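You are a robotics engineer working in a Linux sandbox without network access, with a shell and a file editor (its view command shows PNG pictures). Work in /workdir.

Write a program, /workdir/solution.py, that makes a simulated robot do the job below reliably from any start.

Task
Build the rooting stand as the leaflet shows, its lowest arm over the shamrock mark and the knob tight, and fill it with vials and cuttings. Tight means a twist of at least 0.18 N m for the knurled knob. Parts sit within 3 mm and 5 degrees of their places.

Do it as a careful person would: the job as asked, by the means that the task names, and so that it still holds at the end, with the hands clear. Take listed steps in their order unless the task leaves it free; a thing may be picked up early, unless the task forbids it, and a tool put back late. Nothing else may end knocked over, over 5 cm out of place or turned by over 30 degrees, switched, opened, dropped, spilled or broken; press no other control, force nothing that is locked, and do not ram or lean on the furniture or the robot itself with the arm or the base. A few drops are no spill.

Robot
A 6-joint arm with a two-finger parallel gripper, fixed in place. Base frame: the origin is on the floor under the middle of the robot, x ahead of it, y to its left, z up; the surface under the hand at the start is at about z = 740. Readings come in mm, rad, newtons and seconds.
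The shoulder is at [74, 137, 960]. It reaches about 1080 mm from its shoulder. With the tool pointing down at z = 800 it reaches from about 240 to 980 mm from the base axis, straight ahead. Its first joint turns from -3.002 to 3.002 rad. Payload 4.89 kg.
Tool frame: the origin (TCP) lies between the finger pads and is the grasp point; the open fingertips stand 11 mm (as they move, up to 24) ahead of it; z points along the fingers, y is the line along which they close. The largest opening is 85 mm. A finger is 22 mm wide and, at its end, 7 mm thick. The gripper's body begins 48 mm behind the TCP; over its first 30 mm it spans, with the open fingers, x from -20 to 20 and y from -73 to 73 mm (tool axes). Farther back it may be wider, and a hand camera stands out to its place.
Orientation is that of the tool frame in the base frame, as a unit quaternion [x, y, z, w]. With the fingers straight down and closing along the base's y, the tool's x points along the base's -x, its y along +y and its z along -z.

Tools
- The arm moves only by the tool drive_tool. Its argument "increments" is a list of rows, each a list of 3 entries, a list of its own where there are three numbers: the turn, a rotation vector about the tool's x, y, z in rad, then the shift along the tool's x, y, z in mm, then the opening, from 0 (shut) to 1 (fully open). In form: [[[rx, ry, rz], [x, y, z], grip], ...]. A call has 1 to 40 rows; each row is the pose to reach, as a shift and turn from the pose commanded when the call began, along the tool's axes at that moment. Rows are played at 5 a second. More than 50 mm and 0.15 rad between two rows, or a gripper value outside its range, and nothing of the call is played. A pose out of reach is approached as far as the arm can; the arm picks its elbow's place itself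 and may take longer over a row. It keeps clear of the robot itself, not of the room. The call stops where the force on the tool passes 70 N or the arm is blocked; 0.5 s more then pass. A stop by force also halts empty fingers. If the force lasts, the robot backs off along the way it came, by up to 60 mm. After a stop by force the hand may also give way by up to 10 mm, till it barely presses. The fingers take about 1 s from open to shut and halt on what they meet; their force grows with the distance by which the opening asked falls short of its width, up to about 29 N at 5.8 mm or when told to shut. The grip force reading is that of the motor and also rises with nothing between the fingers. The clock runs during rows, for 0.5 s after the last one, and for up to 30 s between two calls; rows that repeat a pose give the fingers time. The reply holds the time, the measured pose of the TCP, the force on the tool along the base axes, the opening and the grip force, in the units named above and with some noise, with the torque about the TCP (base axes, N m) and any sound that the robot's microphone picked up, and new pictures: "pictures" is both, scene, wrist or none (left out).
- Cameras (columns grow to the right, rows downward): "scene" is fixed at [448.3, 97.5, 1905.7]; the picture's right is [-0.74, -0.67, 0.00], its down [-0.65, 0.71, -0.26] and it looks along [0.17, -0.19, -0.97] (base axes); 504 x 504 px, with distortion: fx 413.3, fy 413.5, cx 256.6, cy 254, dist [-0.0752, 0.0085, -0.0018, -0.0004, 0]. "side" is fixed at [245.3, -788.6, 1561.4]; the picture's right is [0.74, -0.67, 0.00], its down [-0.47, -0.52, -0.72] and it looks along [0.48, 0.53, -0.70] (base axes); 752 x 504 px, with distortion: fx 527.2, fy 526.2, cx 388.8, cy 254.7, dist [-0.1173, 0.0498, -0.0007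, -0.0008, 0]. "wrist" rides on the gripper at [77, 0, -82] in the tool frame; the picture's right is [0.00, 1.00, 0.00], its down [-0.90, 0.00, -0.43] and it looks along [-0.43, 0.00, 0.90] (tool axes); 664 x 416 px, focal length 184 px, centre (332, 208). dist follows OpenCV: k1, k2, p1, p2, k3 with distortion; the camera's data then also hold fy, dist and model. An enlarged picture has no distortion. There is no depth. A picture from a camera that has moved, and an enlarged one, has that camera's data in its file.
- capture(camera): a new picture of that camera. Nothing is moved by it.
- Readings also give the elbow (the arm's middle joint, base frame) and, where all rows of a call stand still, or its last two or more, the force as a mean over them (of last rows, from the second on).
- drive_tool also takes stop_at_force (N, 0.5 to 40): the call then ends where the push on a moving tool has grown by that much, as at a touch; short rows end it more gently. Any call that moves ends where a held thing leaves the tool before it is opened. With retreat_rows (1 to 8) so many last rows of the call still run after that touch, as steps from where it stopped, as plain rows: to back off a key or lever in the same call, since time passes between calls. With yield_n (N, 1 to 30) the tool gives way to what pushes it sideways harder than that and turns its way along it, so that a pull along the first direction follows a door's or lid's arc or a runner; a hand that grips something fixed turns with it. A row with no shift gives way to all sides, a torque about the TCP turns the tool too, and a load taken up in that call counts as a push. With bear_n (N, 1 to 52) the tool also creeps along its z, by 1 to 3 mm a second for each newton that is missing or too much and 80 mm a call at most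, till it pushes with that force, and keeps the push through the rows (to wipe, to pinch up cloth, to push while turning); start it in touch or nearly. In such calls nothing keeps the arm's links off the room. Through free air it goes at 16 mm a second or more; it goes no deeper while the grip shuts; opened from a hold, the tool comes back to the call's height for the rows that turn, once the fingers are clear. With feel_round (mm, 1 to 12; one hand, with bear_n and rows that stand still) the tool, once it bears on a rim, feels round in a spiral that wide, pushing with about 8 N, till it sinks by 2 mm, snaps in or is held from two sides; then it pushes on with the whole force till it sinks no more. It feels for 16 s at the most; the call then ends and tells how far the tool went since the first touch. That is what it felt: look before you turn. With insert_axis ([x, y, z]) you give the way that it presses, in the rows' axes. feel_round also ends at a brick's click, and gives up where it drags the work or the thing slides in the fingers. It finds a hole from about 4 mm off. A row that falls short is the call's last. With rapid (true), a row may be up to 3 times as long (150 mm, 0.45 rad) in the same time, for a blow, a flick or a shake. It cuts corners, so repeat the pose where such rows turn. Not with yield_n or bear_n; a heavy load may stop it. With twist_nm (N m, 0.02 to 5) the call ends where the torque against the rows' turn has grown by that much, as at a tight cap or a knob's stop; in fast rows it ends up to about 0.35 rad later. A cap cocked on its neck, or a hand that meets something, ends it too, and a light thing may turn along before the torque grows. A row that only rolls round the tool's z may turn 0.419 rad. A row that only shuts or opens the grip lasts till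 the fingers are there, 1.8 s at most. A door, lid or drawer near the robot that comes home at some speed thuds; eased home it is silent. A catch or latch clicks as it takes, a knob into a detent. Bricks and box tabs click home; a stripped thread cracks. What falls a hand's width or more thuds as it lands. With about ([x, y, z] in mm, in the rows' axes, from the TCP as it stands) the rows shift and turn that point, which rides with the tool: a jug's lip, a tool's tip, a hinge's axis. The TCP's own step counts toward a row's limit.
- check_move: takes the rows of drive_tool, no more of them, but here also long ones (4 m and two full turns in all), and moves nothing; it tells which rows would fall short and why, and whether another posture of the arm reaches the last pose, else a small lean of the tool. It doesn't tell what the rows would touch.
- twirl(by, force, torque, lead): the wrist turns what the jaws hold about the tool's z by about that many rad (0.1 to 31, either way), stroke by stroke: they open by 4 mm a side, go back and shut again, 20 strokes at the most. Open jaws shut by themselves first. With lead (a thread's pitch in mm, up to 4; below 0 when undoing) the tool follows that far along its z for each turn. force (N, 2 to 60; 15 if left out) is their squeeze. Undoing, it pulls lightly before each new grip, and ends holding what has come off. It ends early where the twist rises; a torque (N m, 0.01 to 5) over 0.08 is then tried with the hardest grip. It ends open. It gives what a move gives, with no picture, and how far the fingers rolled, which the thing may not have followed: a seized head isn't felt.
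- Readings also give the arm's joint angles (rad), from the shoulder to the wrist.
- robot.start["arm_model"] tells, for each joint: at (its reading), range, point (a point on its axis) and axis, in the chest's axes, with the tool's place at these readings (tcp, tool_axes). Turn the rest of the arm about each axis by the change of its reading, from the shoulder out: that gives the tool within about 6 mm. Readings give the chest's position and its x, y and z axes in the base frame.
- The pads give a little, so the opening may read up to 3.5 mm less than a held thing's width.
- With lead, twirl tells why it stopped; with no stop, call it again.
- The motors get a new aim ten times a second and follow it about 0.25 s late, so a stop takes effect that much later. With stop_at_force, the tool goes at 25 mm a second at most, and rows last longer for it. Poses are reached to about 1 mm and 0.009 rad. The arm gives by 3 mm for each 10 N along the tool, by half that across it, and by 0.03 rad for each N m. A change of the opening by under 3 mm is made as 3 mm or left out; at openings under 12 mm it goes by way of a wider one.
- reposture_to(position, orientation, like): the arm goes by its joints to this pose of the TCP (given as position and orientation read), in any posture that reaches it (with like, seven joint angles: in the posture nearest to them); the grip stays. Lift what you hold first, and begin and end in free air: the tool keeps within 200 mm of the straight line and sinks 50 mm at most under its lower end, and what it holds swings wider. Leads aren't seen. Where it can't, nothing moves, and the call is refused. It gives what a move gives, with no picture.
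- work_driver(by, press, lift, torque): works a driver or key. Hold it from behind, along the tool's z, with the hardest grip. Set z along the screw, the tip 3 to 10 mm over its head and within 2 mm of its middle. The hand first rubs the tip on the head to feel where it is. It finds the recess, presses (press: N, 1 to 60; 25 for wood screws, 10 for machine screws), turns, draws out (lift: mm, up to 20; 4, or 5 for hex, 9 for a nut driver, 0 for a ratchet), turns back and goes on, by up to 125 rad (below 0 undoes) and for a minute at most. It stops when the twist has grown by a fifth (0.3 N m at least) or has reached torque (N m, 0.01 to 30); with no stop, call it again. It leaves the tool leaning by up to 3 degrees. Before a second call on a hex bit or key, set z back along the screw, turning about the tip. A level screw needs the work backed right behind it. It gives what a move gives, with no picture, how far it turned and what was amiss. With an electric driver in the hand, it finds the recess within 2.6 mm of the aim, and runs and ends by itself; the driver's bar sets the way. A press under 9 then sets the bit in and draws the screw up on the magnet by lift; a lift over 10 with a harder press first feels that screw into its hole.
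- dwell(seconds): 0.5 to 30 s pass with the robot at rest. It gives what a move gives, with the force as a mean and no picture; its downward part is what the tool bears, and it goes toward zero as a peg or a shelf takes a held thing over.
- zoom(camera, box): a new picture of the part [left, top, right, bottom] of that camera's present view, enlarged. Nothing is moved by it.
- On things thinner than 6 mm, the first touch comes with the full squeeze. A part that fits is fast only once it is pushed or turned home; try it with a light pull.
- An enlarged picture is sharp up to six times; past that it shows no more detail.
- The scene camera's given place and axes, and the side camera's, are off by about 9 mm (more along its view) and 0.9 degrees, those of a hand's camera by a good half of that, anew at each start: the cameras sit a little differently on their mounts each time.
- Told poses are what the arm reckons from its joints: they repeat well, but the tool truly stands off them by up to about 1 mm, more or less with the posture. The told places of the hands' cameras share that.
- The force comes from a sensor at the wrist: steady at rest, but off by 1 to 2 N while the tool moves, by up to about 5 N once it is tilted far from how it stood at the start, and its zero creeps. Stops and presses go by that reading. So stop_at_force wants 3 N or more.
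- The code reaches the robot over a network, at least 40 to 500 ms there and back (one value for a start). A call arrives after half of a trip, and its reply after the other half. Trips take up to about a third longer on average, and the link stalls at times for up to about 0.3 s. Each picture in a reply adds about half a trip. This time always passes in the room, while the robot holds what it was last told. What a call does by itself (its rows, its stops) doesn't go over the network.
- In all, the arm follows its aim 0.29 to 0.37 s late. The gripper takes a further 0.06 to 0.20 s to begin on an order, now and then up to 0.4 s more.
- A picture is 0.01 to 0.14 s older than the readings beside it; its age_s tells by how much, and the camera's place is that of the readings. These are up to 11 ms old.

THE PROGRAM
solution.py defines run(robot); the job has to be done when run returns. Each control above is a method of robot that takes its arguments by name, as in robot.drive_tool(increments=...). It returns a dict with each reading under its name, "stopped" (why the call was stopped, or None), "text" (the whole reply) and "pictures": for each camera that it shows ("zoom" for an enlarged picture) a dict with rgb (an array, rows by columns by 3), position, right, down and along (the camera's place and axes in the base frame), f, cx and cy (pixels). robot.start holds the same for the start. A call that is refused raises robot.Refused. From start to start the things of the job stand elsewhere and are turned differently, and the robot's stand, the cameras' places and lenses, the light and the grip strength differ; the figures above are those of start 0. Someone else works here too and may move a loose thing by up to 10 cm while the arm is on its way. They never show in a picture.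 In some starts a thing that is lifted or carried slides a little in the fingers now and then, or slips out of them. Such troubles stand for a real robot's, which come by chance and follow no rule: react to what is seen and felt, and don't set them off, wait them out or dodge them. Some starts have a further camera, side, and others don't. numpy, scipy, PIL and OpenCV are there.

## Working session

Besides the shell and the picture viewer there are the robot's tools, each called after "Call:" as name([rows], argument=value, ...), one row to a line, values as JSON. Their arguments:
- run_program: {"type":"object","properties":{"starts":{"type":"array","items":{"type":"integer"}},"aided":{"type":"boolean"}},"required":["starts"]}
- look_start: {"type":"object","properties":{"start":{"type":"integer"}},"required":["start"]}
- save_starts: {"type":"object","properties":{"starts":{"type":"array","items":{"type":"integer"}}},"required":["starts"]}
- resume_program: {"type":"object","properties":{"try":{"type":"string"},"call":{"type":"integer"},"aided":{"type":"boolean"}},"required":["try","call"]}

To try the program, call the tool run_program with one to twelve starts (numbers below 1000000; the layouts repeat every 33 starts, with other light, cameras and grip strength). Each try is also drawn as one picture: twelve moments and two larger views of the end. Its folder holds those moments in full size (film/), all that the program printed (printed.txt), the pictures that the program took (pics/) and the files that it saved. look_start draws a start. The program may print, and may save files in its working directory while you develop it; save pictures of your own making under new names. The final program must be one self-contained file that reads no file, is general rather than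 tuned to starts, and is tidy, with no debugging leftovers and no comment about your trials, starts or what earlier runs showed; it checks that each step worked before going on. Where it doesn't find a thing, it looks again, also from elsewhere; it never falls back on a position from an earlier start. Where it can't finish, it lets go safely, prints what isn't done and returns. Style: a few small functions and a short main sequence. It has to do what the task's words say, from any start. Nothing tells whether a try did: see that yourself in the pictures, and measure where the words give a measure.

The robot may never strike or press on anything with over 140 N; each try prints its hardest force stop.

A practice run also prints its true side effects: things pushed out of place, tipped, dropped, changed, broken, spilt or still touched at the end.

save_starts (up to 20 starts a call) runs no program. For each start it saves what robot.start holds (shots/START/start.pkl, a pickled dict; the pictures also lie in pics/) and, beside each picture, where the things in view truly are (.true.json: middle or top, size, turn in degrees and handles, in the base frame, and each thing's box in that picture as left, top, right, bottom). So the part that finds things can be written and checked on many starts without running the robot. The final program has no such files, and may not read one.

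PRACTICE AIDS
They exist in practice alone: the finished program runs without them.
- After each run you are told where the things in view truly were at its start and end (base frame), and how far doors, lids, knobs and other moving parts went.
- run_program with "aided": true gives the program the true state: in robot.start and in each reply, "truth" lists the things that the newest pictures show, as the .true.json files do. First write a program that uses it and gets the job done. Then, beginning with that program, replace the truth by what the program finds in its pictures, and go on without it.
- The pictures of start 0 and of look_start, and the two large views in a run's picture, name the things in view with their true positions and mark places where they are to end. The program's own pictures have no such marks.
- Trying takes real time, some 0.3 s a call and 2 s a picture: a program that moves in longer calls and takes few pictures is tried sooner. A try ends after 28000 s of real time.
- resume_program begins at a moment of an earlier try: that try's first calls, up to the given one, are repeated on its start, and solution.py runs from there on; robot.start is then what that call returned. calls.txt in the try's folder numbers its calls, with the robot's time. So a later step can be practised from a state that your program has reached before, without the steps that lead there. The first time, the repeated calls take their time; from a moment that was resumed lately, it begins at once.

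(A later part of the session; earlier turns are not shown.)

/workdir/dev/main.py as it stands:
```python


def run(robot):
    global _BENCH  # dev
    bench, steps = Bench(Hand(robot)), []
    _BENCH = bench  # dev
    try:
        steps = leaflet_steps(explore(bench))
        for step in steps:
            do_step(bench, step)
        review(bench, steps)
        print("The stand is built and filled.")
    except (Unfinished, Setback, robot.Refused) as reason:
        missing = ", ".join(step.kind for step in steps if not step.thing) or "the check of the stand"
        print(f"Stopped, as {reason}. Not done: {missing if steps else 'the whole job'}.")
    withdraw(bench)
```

```bash
cd /workdir && ls && wc -l dev/p*.py main.py dev/main.py 2>/dev/null; cat mk.sh; cat dev/p0_dev.py dev/p1_geom.py
```

```text
__pycache__
dev
mk.sh
pics
runs
shots
solution.py
start0
   18 dev/p0_dev.py
  109 dev/p1_geom.py
  126 dev/p2_shapes.py
  230 dev/p3_see.py
  177 dev/p4_find.py
  246 dev/p5_hand.py
  188 dev/p6_bench.py
  129 dev/p7_plan.py
  244 dev/p8_act.py
   51 dev/p9_job.py
   16 dev/main.py
 1534 total
#!/bin/sh
cd /workdir && cat dev/p[0-9]_*.py dev/$1 > solution.py && python3 -m py_compile solution.py && wc -l solution.py
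import pickle, time
_LOG = open('trace.txt', 'w'); _KEPT = []; _T0 = time.time()
def _fmt(x):
    import numpy as np
    if isinstance(x, np.ndarray): return str(np.round(x, 2).tolist())
    if isinstance(x, (float, np.floating)): return '%.2f' % x
    if isinstance(x, (list, tuple)): return '[' + ' '.join(map(_fmt, x)) + ']'
    return str(x)
def trace(*a):
    _LOG.write('%4d ' % (time.time() - _T0) + ' '.join(map(_fmt, a)) + '\n'); _LOG.flush()
def keep(picture, hand):
    import cv2
    d = dict(picture); d['rgb'] = cv2.imencode('.png', picture['rgb'])[1]
    b = globals().get('_BENCH'); n = len(_KEPT); _KEPT.append(0)
    st = None if b is None else dict(level=b.level, stand=[(t.kind, t.pose) for t in b.stand], loose=[(t.kind, t.pose) for t in b.loose], boards=[(t.kind, t.pose) for t in b.boards or ()])
    with open('views.pkl', 'ab') as f:
        pickle.dump(dict(n=n, pic=d, tool=hand.pose, width=hand.width, mount=hand.camera.mount, grey=hand.camera.grey, load=hand.load and (hand.load.kind, hand.load.pose), state=st), f)
    trace('view', n)
import contextlib
import itertools

import cv2
import numpy as np
from scipy import ndimage
from scipy.spatial import ConvexHull, cKDTree
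from scipy.spatial.transform import Rotation

# Lengths are in mm, poses are 4 x 4 matrices in the base frame.
UP = np.array([0.0, 0.0, 1.0])


# ---------------------------------------------------------------- geometry

def turn(axis, degrees):
    """Rotation about the x, y or z axis as a pose; degrees may be an array."""
    angle = np.radians(degrees)
    i, j = {"x": (1, 2), "y": (2, 0), "z": (0, 1)}[axis]
    pose = np.zeros(np.shape(angle) + (4, 4)) + np.eye(4)
    pose[..., i, i] = pose[..., j, j] = np.cos(angle)
    pose[..., j, i], pose[..., i, j] = np.sin(angle), -np.sin(angle)
    return pose


def shift(x=0.0, y=0.0, z=0.0):
    offset = np.stack(np.broadcast_arrays(x, y, z), -1)
    pose = np.zeros(offset.shape[:-1] + (4, 4)) + np.eye(4)
    pose[..., :3, 3] = offset
    return pose


def screw(vector):
    """Pose from a shift and a rotation vector."""
    pose = shift(*vector[:3])
    pose[:3, :3] = Rotation.from_rotvec(vector[3:]).as_matrix()
    return pose


def unscrew(pose):
    return np.r_[pose[:3, 3], Rotation.from_matrix(pose[:3, :3]).as_rotvec()]


def apply(pose, points):
    return points @ np.swapaxes(pose[..., :3, :3], -1, -2) + pose[..., None, :3, 3]


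def pointing(heading, tilt):
    """Tool pointing down, then tilted towards its heading; a positive tilt has the camera on top."""
    return turn("z", heading) @ turn("x", 180) @ turn("y", tilt)


def grid(*axes):
    return [a.ravel() for a in np.meshgrid(*axes, indexing="ij")]


def bearing(vector):
    return np.degrees(np.arctan2(vector[1], vector[0]))


inv, norm = np.linalg.inv, np.linalg.norm


# ---------------------------------------------------------------- the arm

class Kinematics:
    """Closed-form model of the arm in its elbow-up, wrist-down posture."""
    UPPER, FORE, SIDE, WRIST, TOOL = 425.0, 392.0, 134.0, 100.0, 242.0
    MOUNT = turn("x", -90) @ turn("z", 180)
    LEAST_LIFT = ((20, 30, 45, 80, 110, 125), (-45, -20, -13, -9, 0, 12))

    def __init__(self, start):
        model = start["arm_model"]
        self.shoulder = np.add(start["chest position"], model["point"][0])
        self.low, self.high = np.degrees(np.delete(model["range"], 2, 0)).T + [[4], [-4]]
        self.low[[0, 2, 3, 4]], self.high[[0, 2, 4]] = (-104, 14, -38, 14), (120, 150, 143)

    def joints(self, tool):
        """Joint angles in degrees for tool poses; NaN where out of reach or too near the robot's body."""
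        wrist = tool[..., :3, 3] - self.TOOL * tool[..., :3, 2] - self.shoulder
        with np.errstate(invalid="ignore"):
            radial = np.sqrt(wrist[..., 0] ** 2 + wrist[..., 1] ** 2 - self.SIDE ** 2)
            pan = np.degrees(np.arctan2(wrist[..., 1], wrist[..., 0]) - np.arctan2(self.SIDE, radial))
            local = turn("z", -pan) @ tool
            pitch = np.arctan2(-local[..., 0, 2], -local[..., 2, 2])
            swing = np.degrees(np.arccos(local[..., 1, 2]))
            out, up = radial - self.WRIST * np.cos(pitch), wrist[..., 2] + self.WRIST * np.sin(pitch)
            elbow = np.arccos((out ** 2 + up ** 2 - self.UPPER ** 2 - self.FORE ** 2) / (2 * self.UPPER * self.FORE))
            lift = np.arctan2(out, up) - np.arctan2(self.FORE * np.sin(elbow), self.UPPER + self.FORE * np.cos(elbow))
            lift, elbow, pitch = np.degrees([lift, elbow, pitch])
            rest = turn("x", swing) @ turn("y", -pitch) @ local @ self.MOUNT.T
            roll = np.degrees(np.arctan2(rest[..., 0, 2], rest[..., 0, 0]))
            q = np.stack([pan, lift, elbow, lift + elbow - pitch, swing, roll], -1)
            valid = ((q > self.low) & (q < self.high)).all(-1) & (lift > np.interp(pan, *self.LEAST_LIFT))
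        valid &= norm(tool[..., :2, 3] - self.shoulder[:2], axis=-1) > 235
        return np.where(valid[..., None], q, np.nan)

    def strain(self, q):
        """A cost that grows as joints near their ends."""
        return (np.clip(1 - np.minimum(q - self.low, self.high - q) / 20, 0, 1) ** 2).sum(-1)

    def frames(self, q):
        """Poses of the forearm's end, the wrist link and the tool."""
        fore = (shift(*self.shoulder) @ turn("z", q[..., 0]) @ turn("y", q[..., 1]) @ shift(z=self.UPPER)
                @ turn("y", q[..., 2]) @ shift(z=self.FORE))
        link = fore @ shift(y=self.SIDE) @ turn("y", -q[..., 3])
        tool = (link @ shift(x=self.WRIST) @ turn("x", -q[..., 4]) @ turn("y", q[..., 5])
                @ shift(y=self.TOOL) @ self.MOUNT)
        return fore, link, tool
```

```bash
cd /workdir && cat dev/p5_hand.py
```

```text
# ---------------------------------------------------------------- moving

OPEN = 85.0
SPARE = 14.0    # how much wider than a thing the fingers open


class Setback(Exception):
    """A step went wrong in a way that a fresh look and another try may mend."""


class Blocked(Setback):
    """The hand did not get where it was sent."""


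class Unfinished(Exception):
    """The job cannot be finished."""


def line(start, end, step):
    """Poses on the straight way to end, no more than step mm apart."""
    move = unscrew(inv(start) @ end)
    count = int(max(norm(move[:3]) / step, norm(move[3:]) * 330 / step)) + 1
    return [start @ screw(move * k / count) for k in range(1, count + 1)]


def hand_spheres(opening):
    """The hand as spheres (x, y, z, radius) in the tool frame, with a little to spare except at the pads."""
    tip, half = fingertip(opening), opening / 2
    finger = [(x, half + 3.5, tip - back, 3.5) for x in (-8, 0, 8) for back in (3, 9, 16, 23, 30)]
    finger += [(x, half + out, tip - back, 8) for x in (-7, 7) for out, back in ((8, 30), (9, 40), (17, 44), (24, 52))]
    finger += [(x, half * share + 12, tip * share - 77 + 32 * share, 9) for x in (-12, 12) for share in (0.3, 0.6, 0.85)]
    finger += [(0, 0.6 * half + 38, 0.5 * tip - 58, 16), (0, 58, -70 - half / 3, 16), (0, 36, -82, 22)]
    body = [(0, 0, z, 42) for z in (-105, -130, -155)] + [(0, 0, z, 57) for z in (-190, -228, -262)]
    body += [(80, 0, -90, 25), (52, 0, -106, 22)] + [(-47, y, z, 20) for y in (-8, 8) for z in (-77, -103)]
    return np.array(finger + [(x, -y, z, r) for x, y, z, r in finger] + body)


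FOREARM = np.array([(0, -3, z, 66) for z in range(-375, 1, 25)] + [(0, 60, 0, 58)] + [(0, y, -392, 80) for y in (0, 70, 140)])
WRIST = np.array([(-15, 0, 0, 62), (25, 0, 0, 62), (60, 0, 0, 56), (0, -40, 0, 60)])


class Hand:
    """The robot's controls in terms of tool poses.

    The load is the held thing, posed in the tool frame; lost is a thing that has left the fingers, where it did so.
    """

    def __init__(self, robot):
        self.robot, self.arm, self.camera = robot, Kinematics(robot.start), Camera()
        self.opening, self.load, self.lost = OPEN, None, None
        self.note(robot.start)

    def note(self, reply):
        self.pose = screw(np.r_[reply["position"], Rotation.from_quat(reply["orientation"]).as_rotvec()])
        self.width, self.squeeze = reply["width"], reply["finger_force"]
        self.force, self.twist = np.array(reply["force"]), reply["wrist_torque"][2]
        press = reply.get("text", "").partition("hardest press")[2][:40]  # dev
        if press != getattr(self, "press", ""): self.press = press; trace("PRESS", press); print("PRESS", press)  # dev
        return reply

    @property
    def held(self):
        """The load in the base frame, as a list of one thing or none."""
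        return [Thing(self.load.kind, self.pose @ self.load.pose)] if self.load else []

    @property
    def span(self):
        return self.width if self.load else self.opening

    def drive(self, moves, **options):
        rows = [[move[3:].tolist(), move[:3].tolist(), self.opening / OPEN] for move in moves]
        try:
            return self.note(self.robot.drive_tool(increments=rows, **options))
        except self.robot.Refused as refusal:
            raise Blocked(f"a move was refused: {refusal}") from None

    def play(self, poses, **options):
        """Drives through poses; returns why it was stopped, or None."""
        for _ in range(20):
            moves = [unscrew(inv(self.pose) @ pose) for pose in poses[:40]]
            moves = moves[:1] + list(itertools.takewhile(lambda move: norm(move[3:]) < 2.5, moves[1:]))
            idle, reply = self.force, self.drive(moves, **options)
            misses = np.array([unscrew(inv(pose) @ self.pose) for pose in poses[:len(moves)]])
            miss, alarm = misses[-1], "left the tool" in str(reply["stopped"])
            trace("  play", len(moves), *options.values(), reply["position"], "miss", miss[:3], np.degrees(miss[3:]), "F", self.force, "T", reply["wrist_torque"], "w", self.width, self.squeeze, "t", reply["clock"], reply["stopped"] or "", reply.get("sound") or "")  # dev
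            if self.load and self.load.kind not in CUTTINGS and self.width < self.opening + 2:
                self.unload()
                raise Setback("it slipped out")
            if self.load and alarm:
                self.measure_load()
                nearest = norm(misses * (1, 1, 1, 330, 330, 330), axis=1).argmin()
                poses = [*line(self.pose, poses[nearest], 30), *poses[nearest + 1:]]
            elif reply["stopped"]:
                return reply["stopped"]
            elif norm(miss[:3]) > 4 or norm(miss[3:]) > 0.03:
                trace("SHORT", reply["text"].split("chest axes")[-1][50:].replace("\n", " | "))  # dev
                if norm(self.force - idle) > 8:
                    self.drive([miss * min(1, 0.3 * norm(self.force - idle) / norm(miss[:3]), 0.1 / norm(miss[3:]))] * 2)
                break
            else:
                poses = poses[len(moves):]
                if not len(poses):
                    return None
        return "fell short"

    def glide(self, path):
        if self.play([*path, path[-1], path[-1]]):
            raise Blocked("the way was blocked")

    def move(self, *poses, step=30):
        """Straight moves through free air."""
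        self.glide([pose for start, end in zip((self.pose, *poses), poses) for pose in line(start, end, step)])

    def feel(self, pose, step, force):
        """A straight move that ends at a touch; returns whether it did."""
        return bool(self.play(line(self.pose, pose, step), stop_at_force=force))

    def unload(self):
        """Gives up the load; the fingers open with the next move."""
        self.lost, self.load, self.opening = self.held[0], None, min(self.opening + 9 + SPARE, OPEN)

    def set_fingers(self, opening):
        self.opening = opening
        for _ in range(3):
            before = self.width
            self.play([self.pose] * 3)
            if abs(self.width - before) < 1:
                break

    def measure_load(self, views=()):
        """Corrects the held thing's pose in the fingers, where it may have slid or swung."""
        views, (start,) = views or [self.shoot(self.pose[:3, 3], 30, True)], self.held

        def refit(pose, slack, reaches):
            return fit(Thing(start.kind, pose), views, slack, reaches=reaches, held=True)

        best = refit(start.pose, (2, 0.3, 2, 0.5, 2, 0.5), (3, 2, 1))
        narrow = best.support  # dev
        if best.support < 0.6:
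            guesses = [refit(shift(z=-drop) @ self.pose @ turn("y", swing) @ self.load.pose, (5, 0.5, 5, 2, 12, 2), (8, 4, 2, 1))
                       for drop, swing in ((0, 0), (7, 0), (0, -15), (0, 15))]
            best = max([best, *guesses], key=lambda guess: guess.support + 0.12 * (guess is best))
        change = unscrew(inv(self.pose) @ best.pose @ inv(self.load.pose))  # dev
        trace("load", narrow, best.support, (inv(self.pose) @ best.pose - self.load.pose)[:3, 3], np.degrees(change[3:]))  # dev
        if best.support > 0.3:
            self.load.pose = inv(self.pose) @ best.pose
        elif self.squeeze < 0.6:
            self.unload()
            raise Setback("the fingers are empty")

    def sees(self, tool, points, screens):
        """The share of some points that the camera would see from a tool pose, past the gripper and its load."""
        view = View(self.robot.start["pictures"]["wrist"], self.camera, tool, self.span)
        return unhidden(view, points, [*screens, *(Thing(load.kind, tool @ self.load.pose) for load in self.held)]).mean()

    def shoot(self, centre=None, radius=None, fingers=False):
        """A view of a ball of some radius and perhaps of what the fingers hold, or else of all that lies ahead."""
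        box, size = np.array([132.0, 0, 532, 250]), np.array([664, 416])
        if centre is not None:
            corners, focal = [], self.robot.start["pictures"]["wrist"]["f"]
            for middle, reach in [(centre, radius)] + [(apply(self.pose, 14 * UP)[0], 38)] * fingers:
                local = apply(inv(self.pose @ self.camera.mount), middle)[0]
                depth = max(local[2], 1)
                corners += [focal * (local[:2] + side * reach * norm(local) / depth) / depth for side in (-1, 1)]
            half = size / 2 * np.clip((np.ptp(corners, axis=0) / size).max(), 1 / 6, 1)
            middle = np.clip((np.min(corners, 0) + np.max(corners, 0) + size) / 2, half, size - half)
            box = np.r_[middle - half, middle + half]
        picture = self.robot.zoom(camera="wrist", box=box.tolist())["pictures"]["zoom"]
        keep(picture, self)  # dev
        return View(picture, self.camera, self.pose, self.width)


class Room:
    """The free room among some things, above a floor."""

    def __init__(self, arm, things, floor):
        self.arm, self.floor = arm, floor
        self.tree = cKDTree(np.vstack([np.zeros((1, 3))] + [thing.cloud for thing in things]), 32, balanced_tree=False)

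    def gaps(self, tools, opening, load=None):
        """For tool poses: the least gap (negative where blocked or out of reach), and how awkward each is."""
        angles, hand = self.arm.joints(tools), hand_spheres(opening)
        if load is not None:
            points = np.unique((load.cloud / 8).round(), axis=0) * 8
            hand = np.vstack([hand, np.insert(points, 3, 5, axis=1)])
        heights = tools[:, 2, :3] @ hand[:, :3].T + tools[:, 2, 3:] - hand[:, 3] - self.floor
        least, cost = np.where(np.isnan(angles[:, 0]), -99, heights.min(1)), np.zeros(len(tools))
        free = least > -2
        if free.any():
            parts = (FOREARM, WRIST, hand)
            centres = np.hstack([apply(frame, part[:, :3]) for frame, part in zip(self.arm.frames(angles[free]), parts)])
            radii, gaps = np.vstack(parts)[:, 3], centres[..., 2] - self.floor
            for group, reach in ((radii < 10, 32), (radii >= 10, 110)):
                gaps[:, group] = np.minimum(gaps[:, group], self.tree.query(centres[:, group], distance_upper_bound=reach)[0])
            least[free] = (gaps - radii).min(1)
            crowding = np.clip(1 - (gaps - radii) / np.clip(2 * radii, 5, 30), 0, 2) ** 3
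            cost[free] = crowding.sum(1) + 2 * self.arm.strain(angles[free])
        return least, cost

    def cost(self, stages, gap):
        """How awkward tool poses are, summed over stages of (poses, opening); infinite where the gap is too small."""
        total = np.zeros(len(stages[0][0]))
        for tools, opening in stages:
            alive = np.isfinite(total)
            least, cost = self.gaps(tools[alive], opening)
            total[alive] += np.where(least > gap, cost / len(stages), np.inf)
        return total

    def swing(self, start, end, step):
        """Poses no more than step mm apart: straight on where that needs no turn, else as the joints would go."""
        ends = self.arm.joints(np.array([start, end]))
        straight = np.allclose(start[:3, :3], end[:3, :3]) and np.isfinite(self.arm.joints(np.array(line(start, end, 10)))).all()
        if straight or np.isnan(ends).any():
            return np.array(line(start, end, step))
        poses = self.arm.frames(np.linspace(*ends, 200))[2]
        moves = inv(poses[:-1]) @ poses[1:]
        way = np.maximum(norm(moves[:, :3, 3], axis=1), 330 * Rotation.from_matrix(moves[:, :3, :3]).magnitude())
        way = np.r_[0, np.cumsum(way + 1e-9)]
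        shares = np.interp(np.linspace(0, way[-1], int(way[-1] / step) + 2), way, np.linspace(0, 1, 200))[1:]
        return self.arm.frames(ends[0] + np.outer(shares, ends[1] - ends[0]))[2]

    def route(self, start, end, opening, load, headroom):
        """Way points from start to end that keep well clear, crossing no lower than headroom."""
        def lifted(pose, height):
            rise = max(height - pose[2, 3], 0)
            inward = (self.arm.shoulder - pose[:3, 3]) * (1, 1, 0)
            options = [shift(*rise * UP + share * inward) @ pose for share in (0, 0.05, -0.1, 0.1, -0.2, 0.2, 0.3)]
            return next((option for option in options if not np.isnan(self.arm.joints(option)).any()), pose)

        best, best_gap = None, 0
        wanted = min(25, 0.9 * self.gaps(np.array([start, end]), opening, load)[0].min())
        for height in range(int(headroom), int(headroom) + 400, 50):
            stops = [start, lifted(start, height), lifted(end, height), end]
            path = np.vstack([self.swing(a, b, 10) for a, b in zip(stops, stops[1:])])
            gaps = self.gaps(path, opening, load)[0]
            away = np.minimum(*(norm(path[:, :3, 3] - pose[:3, 3], axis=1) for pose in (start, end)))
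            gap = (gaps - np.minimum(25, wanted + 0.1 * away)).min()
            if gap >= 0:
                return stops
            if gaps[away > 15].min(initial=99) > best_gap:
                best, best_gap = stops, gaps[away > 15].min(initial=99)
        if best is None:
            raise Blocked("there is no free way")
        return best
```

```bash
cd /workdir && cat dev/p6_bench.py dev/p7_plan.py
```

```text
# ---------------------------------------------------------------- keeping track of the table

RACKS = ("tall rack", "low rack")
PARTS = ("arm", "collar", "washer", "sleeve", "spacer", "knob", "vial")
LEAFLET_TOP = 260


class Bench:
    """What is known of the table: the stand (foot first), the loose things and the leaflet."""

    def __init__(self, hand):
        self.hand, self.level, self.stand, self.loose, self.boards, self.failed = hand, 740.0, [], [], None, []
        scene = hand.robot.start["pictures"]["scene"]
        aim = scene["position"] + np.multiply(scene["along"], (self.level - scene["position"][2]) / scene["along"][2])
        self.facing = np.clip(bearing(aim - hand.arm.shoulder), -62, 62)
        self.centre, self.sways = self.polar(self.facing, 600, 0)[:3, 3], itertools.cycle((0, 9, -9, 20, -20))

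    @property
    def things(self):
        return [*self.stand, *self.loose, *(self.boards or ())]

    @property
    def screens(self):
        return self.things + self.hand.held

    @property
    def firm(self):
        """The stand's parts that keep their shape and place; arms droop until the knob clamps them."""
        clamped = any(part.kind == "knob" for part in self.stand)
        return [part for part in self.stand if part.kind not in CUTTINGS and (clamped or part.kind != "arm")]

    def room(self, without=None):
        floor = self.level + (LEAFLET_TOP if self.boards is None else 0)
        return Room(self.hand.arm, [thing for thing in self.things if thing is not without], floor)

    def neighbours(self, things):
        """The other parts and cuttings that lie close to some things, the nearest first."""
        around = Room(self.hand.arm, things, self.level).tree
        gaps = {other: around.query(other.cloud)[0].min() for other in self.loose if other.kind not in RACKS}
        return [other for other in sorted(gaps, key=gaps.get) if gaps[other] < 50 and other not in things]

    def distrust(self, tools):
        """A cost for tool poses near those that have failed."""
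        total = np.zeros(len(tools))
        for pose in self.failed:
            near = norm(tools[:, :3, 3] - pose[:3, 3], axis=1) < 25
            total += 2.0 * near * ramp((tools[:, :3, :3] * pose[:3, :3]).sum((1, 2)), 2.8, 0.3)
        return total

    def polar(self, azimuth, radius, height):
        return shift(*self.hand.arm.shoulder[:2], self.level + height) @ turn("z", azimuth) @ shift(radius)

    def first_free(self, poses, gap=5):
        """The first of some poses at which the hand stands free, or None."""
        gaps = self.room().gaps(np.array(poses), self.hand.span, self.hand.load)[0]
        return poses[np.argmax(gaps > gap)] if gaps.max() > gap else None

    def vantage(self, options, points, gap, screens=()):
        """Of some poses, each with a cost, the free one that best shows the points, or None."""
        options = sorted(options, key=lambda option: option[1] - 200 * self.hand.sees(option[0], points, screens))
        return self.first_free([pose for pose, _ in options], gap)

    def travel(self, pose):
        """Goes to a pose; a long way leads over whatever may have been put on the table meanwhile."""
        hand, room = self.hand, self.room()
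        hang = max([55] + [hand.pose[2, 3] - thing.cloud[:, 2].min() for thing in hand.held])
        tallest = SHAPES["foot" if len(self.stand) == 1 else "vial"].high[2]
        far = norm(pose[:2, 3] - hand.pose[:2, 3]) > 110
        stops = room.route(hand.pose, pose, hand.span, hand.load, self.level + (tallest + hang + 20) * far)
        hand.glide([pose for start, end in zip(stops, stops[1:]) for pose in room.swing(start, end, 45)])

    def visit(self, poses, *aim):
        """Views from those of the poses that can be reached."""
        views = []
        for pose in poses:
            if self.first_free([pose]) is not None:
                with contextlib.suppress(Blocked):
                    self.travel(pose)
                    views.append(self.hand.shoot(*aim))
        if not views:
            raise Setback("there is no place to look from")
        return views

    def survey_views(self):
        """Views of the whole table, from other places each time."""
        facing = self.facing + next(self.sways)
        rings = ((480, 180, 0, (-51, -17, 17, 51)), (720, 180, -5, (46, 23, 0, -23, -46)),
                 (800, 20, 10, (-40, -20, 0, 20, 40)))
        return self.visit([self.polar(facing + azimuth, radius, 370) @ pointing(heading, tilt)
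                           for radius, heading, tilt, azimuths in rings for azimuth in azimuths])

    def round_views(self, centre, distance, radius, count=6):
        """Views of a centre, with the camera aimed at it from several sides."""
        azimuth, poses = bearing(centre - self.hand.arm.shoulder), []
        for heading, tilts in ((60, (45, 60)), (90, (0, 25)), (135, (-5, -20)), (180, (0, -20)), (270, (0, 25)), (300, (45, 60))):
            lenses = pointing(azimuth + heading, np.array(tilts)) @ self.hand.camera.mount
            lenses[:, :3, 3] = centre - distance * lenses[:, :3, 2]
            poses.append(self.first_free(lenses @ inv(self.hand.camera.mount)))
        poses = [pose for pose in poses if pose is not None]
        return self.visit([poses[k] for k in np.unique(np.arange(count) * len(poses) // count) if poses], centre, radius)

    def learn_grey(self, views, centre):
        points = centre + np.insert(np.stack(grid(*[np.arange(-250, 250, 8.0)] * 2), -1), 2, 0, axis=1)[None]
        self.hand.camera.grey = np.median(np.vstack([tint(view.sample(points))[view.shows(points)] for view in views]), 0)

    def get_bearings(self):
        """Finds the foot and the camera's true place, then maps everything."""
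        hand = self.hand
        hand.set_fingers(OPEN)
        views = self.survey_views()
        self.learn_grey(views, self.centre)
        foot = find_foot(Patch(views, self.centre, 600, self.level))
        if foot is None:
            raise Setback("the foot is not to be seen")
        close = self.round_views(foot.middle, 335, 125)
        self.learn_grey(close, foot.pose[:3, 3])
        foot = find_foot(Patch(close, foot.middle, 220, self.level)) or foot
        for some in (close, close + views):
            calibrate(hand.camera, foot, some)
        fit(foot, close, (3, 3, 1, 0.01, 0.01, 3), reaches=(2, 1))
        trace("calibrated", foot.support, foot.pose[:3, 3], unscrew(inv(Camera().mount) @ hand.camera.mount), "facing", self.facing)  # dev
        if foot.support < 0.65:
            raise Setback("the foot's pictures do not agree")
        self.level, self.stand = foot.pose[2, 3], [foot]
        self.boards = [board for board in [find_leaflet(views + close, self.level)] if board]
        self.map(views + close, self.centre, 720)

    def map(self, views, centre, radius):
        """Replaces what is known of the loose things within a square."""
        whole = radius > 500
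        self.loose = [thing for thing in self.loose if abs(thing.middle - centre)[:2].max() > radius - 50
                      or thing.kind in RACKS and not whole and self.is_there(thing, views)]
        patch = Patch(views, centre, radius, self.level, self.boards)
        for kinds in (RACKS, PARTS, CUTTINGS):
            self.loose += detect(kinds, patch, self.things)
        if whole:
            self.spots = patch.points[::10, ::10][ndimage.minimum_filter(patch.grey, 45)[::10, ::10] > 0.5]
        trace("map", [(thing.kind, thing.middle.round(), round(thing.support, 2)) for thing in self.things if abs(thing.middle - centre)[:2].max() < radius])  # dev

    def is_there(self, thing, views):
        """False if the views show that a thing has gone from its place."""
        sure = np.hstack([measure(thing, view, set(self.screens) - {thing}, 2.5)[3] for view in views])
        return len(sure) < 30 or sure.mean() > 0.35

    def stand_is_there(self, views):
        return all(self.is_there(part, views) for part in self.firm if part.kind in ("foot", "arm"))

    def rescan(self, centre):
        """Looks anew at what lies around a place."""
        centre = np.r_[centre[:2], self.level]
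        views = self.round_views(centre, 380, 230, 4)
        if not self.stand_is_there(views):
            self.find_stand()
        self.map(views, centre, 210)

    def survey(self):
        """Looks anew at the whole table."""
        views = self.survey_views()
        if not self.stand_is_there(views):
            self.find_stand()
        self.map(views, self.centre, 720)

    def find_stand(self):
        """Finds the stand after it has been moved."""
        views = self.round_views(self.stand[0].middle, 400, 210)
        foot = find_foot(Patch(views, self.stand[0].middle, 260, self.level, self.hand.held), self.stand)
        if foot is None or foot.support < 0.5:
            raise Setback("the stand is not to be seen")
        move = foot.pose @ inv(self.stand[0].pose)
        trace("stand moved", foot.support, foot.pose[:3, 3], unscrew(inv(self.stand[0].pose) @ foot.pose))  # dev
        for part in self.stand:
            part.pose = move @ part.pose

    def check_stand(self, views):
        """If the views show that the stand has been moved, finds it and calls for a new plan."""
        if not self.stand_is_there(views):
            self.find_stand()
            raise Setback("the stand has been moved")

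    def refit_stand(self, views):
        """Corrects small errors in the stand's pose."""
        (foot, *firm), before = self.firm, self.stand[0].pose
        fit(foot, views, (3, 3, 0.3, 0.01, 0.01, 0.7), self.screens, (6, 3, 2, 1), firm)
        for part in set(self.stand[1:]) - set(firm):
            part.pose = foot.pose @ inv(before) @ part.pose
        trace("stand", foot.support, unscrew(inv(before) @ foot.pose)[:3], np.degrees(unscrew(inv(before) @ foot.pose)[5]))  # dev


# ---------------------------------------------------------------- choosing grips

BACK = 45.0     # how far from a thing the hand stands before and after gripping it
DETOUR = 12.0   # the cost of putting a thing down for another grip


def pad_chord(grip, width, wall):
    """How much of the wall's line of contact is sure to lie on the pads."""
    heights = np.arange(wall[0], wall[1], 0.25)
    lines = np.stack(np.broadcast_arrays(np.array([[-1.0], [1.0]]), 0, heights), -1)
    x, _, z = np.moveaxis(apply(inv(grip), lines), -1, 0)
    return 0.25 * ((abs(x) < 11) & (z < fingertip(width)) & (z > fingertip(width) - 36)).all(0).sum()


class Hold:
    """The grips for a kind of thing as tool poses in its frame, the best first.

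    The pads close across width on the wall between two heights, their lowest corner at one of the given heights.
    A cutting's soft plug is only just squeezed. Grips that are askew only serve to fetch an arm closer.
    """

    def __init__(self, kind, width, wall, heights, best_tilts, spare=SPARE, askew=False):
        self.width, self.opening, self.askew, options = width, width + spare, askew, []
        self.shut = width - (1.3 if kind in CUTTINGS else 9)
        self.spins = turn("z", np.arange(0, 360, 360 if kind == "arm" else 12))
        for tilt, height, depth in itertools.product(range(-126, 127, 9), heights, (0, -3, -6, 4)):
            side = 1 if tilt >= 0 else -1
            corner = shift(side * (min(0.23 * (abs(tilt) - 48), 9) + depth), 0, height)
            grip = corner @ pointing(0, tilt) @ shift(11 * side, 0, -fingertip(width))
            chord, cost = pad_chord(grip, width, wall), abs(np.subtract(best_tilts, tilt)).min() / 50
            if kind == "arm" and depth == 0:
                places, skews = ((15, 37, 60), (-45, -30, -15, 15, 30, 45)) if askew else ((0, 15, 30, 45, 60), (0,))
                options += [(shift(place) @ turn("z", way + skew) @ grip, cost + (abs(skew) / 5 or place / 40))
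                            for place, skew, way in itertools.product(places, skews, (0, 180))]
            elif kind != "arm" and chord >= 3:
                options.append((grip, cost + 8 / min(chord, 12) + abs(depth) / 8))
        grips, costs = map(np.array, zip(*options))
        spheres = hand_spheres(self.opening if askew else width)
        squeeze = spheres[:, 3] - cKDTree(SHAPES[kind].cloud).query(apply(grips, spheres[:, :3]))[0]
        costs += np.clip(squeeze - 0.7, 0, None).sum(1) / 3
        self.grips, self.costs = grips[np.argsort(costs)], np.sort(costs)


GRIPS = {"collar": (44, (0, 6.5), [1.5], [54]), "washer": (31.6, (1, 8), [1.5], [45]),
         "spacer": (28, (1, 15), [3], [50]), "sleeve": (28, (1, 39), [14, 24], [54]),
         "knob": (31.6, (0, 17), [6], [0]), "arm": (35.6, (0, 12), [1.5], [45]), "vial": (30, (60, 72), [62], [0]),
         "spider": (26, (0, 13.5), [2], [-72, 85]), "purple": (26, (0, 13.5), [2], [-72, 85])}
HOLDS = {kind: Hold(kind, *grip) for kind, grip in GRIPS.items()}
REVERSIBLE = ("sleeve", "spacer", "washer", "arm")


class Step:
    """A thing to put on the stand: its seat on an earlier step's thing, and how far above the seat it comes free."""

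    def __init__(self, kind, host, seat, way):
        self.kind, self.host, self.seat, self.way = kind, host, seat, way
        self.thing, self.tries = None, 0

    @property
    def target(self):
        return self.host.thing.pose @ self.seat


def raised(poses, height):
    return shift(z=height) @ poses


def backed(poses, way=BACK):
    return poses @ shift(z=-way)


def frames_of(thing):
    """The poses that describe a thing equally well; the first spin has the y axis level."""
    poses = [thing.pose]
    if thing.kind in REVERSIBLE and thing.pose[2, 2] < 0.7:
        poses.append(thing.pose @ shift(z=thing.shape.high[2]) @ turn("x", 180))
    if thing.kind != "arm":
        poses = [pose @ turn("z", bearing(pose[2, :2])) for pose in poses]
    return np.vstack([pose @ HOLDS[thing.kind].spins for pose in poses])


def holds_for(kind):
    """The usual grips, then those of last resort."""
    yield HOLDS[kind]
    yield Hold(kind, *GRIPS[kind], spare=6)
    if kind == "arm":
        yield Hold(kind, *GRIPS[kind][:2], [3], [45], spare=49, askew=True)


def pick_costs(bench, room, hold, tools, gap=0.3):
    stages = [(tools, hold.width)] + [(backed(tools, way), hold.opening) for way in (0, 20, BACK)]
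    return room.cost(stages + [(raised(tools, height), hold.width) for height in (20, BACK)], gap) + bench.distrust(tools)


def place_costs(bench, room, step, tools, gap=0.3):
    width = HOLDS[step.kind].width
    stages = [(raised(tools, height), width) for height in np.linspace(0, step.way + 15, 3 + int(step.way / 40))]
    costs = room.cost(stages + [(backed(tools, way), width + SPARE) for way in (0, 20, BACK)], gap)
    if step.kind == "knob":
        costs[(norm(tools[:, :2, 3] - step.target[:2, 3], axis=1) > 2.5) | (tools[:, 2, 2] > -0.997)] = np.inf
    return costs + bench.distrust(tools)


def pairs(frames, grips):
    return (frames[:, None] @ grips).reshape(-1, 4, 4)


def choose_pick(bench, things, hold, step):
    """The cost, thing, frame and grip of the best way to take one of some things, for a step or for none."""
    room, best, placing = bench.room(), (np.inf, None, None, None), np.zeros(1)
    rooms = [bench.room(without=thing) for thing in things]
    for first in range(0, len(hold.grips), 10):
        grips, costs = hold.grips[first:first + 10], hold.costs[first:first + 10]
        if costs[0] + 1 > best[0]:
            break
        if step:
            placing = place_costs(bench, room, step, pairs(step.target @ hold.spins, grips)).reshape(-1, len(grips)).min(0)
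        for thing, around in zip(things, rooms):
            frames = frames_of(thing)
            totals = pick_costs(bench, around, hold, pairs(frames, grips)).reshape(-1, len(grips))
            totals += costs + np.minimum(placing, DETOUR) + 20 * max(0.7 - thing.support, 0)
            i, j = np.unravel_index(totals.argmin(), totals.shape)
            if totals[i, j] < best[0]:
                best = (totals[i, j], thing, frames[i], grips[j])
                note = (thing.kind, thing.middle.round(), "cost", best[0], "grip", costs[j], "place", placing[j % len(placing)], "tilt", round(bearing([-grips[j, 2, 2], grips[j, 2, 0]])), "at", grips[j, :3, 3].round())  # dev
    if best[1]: trace("choice", *note)  # dev
    return best
```

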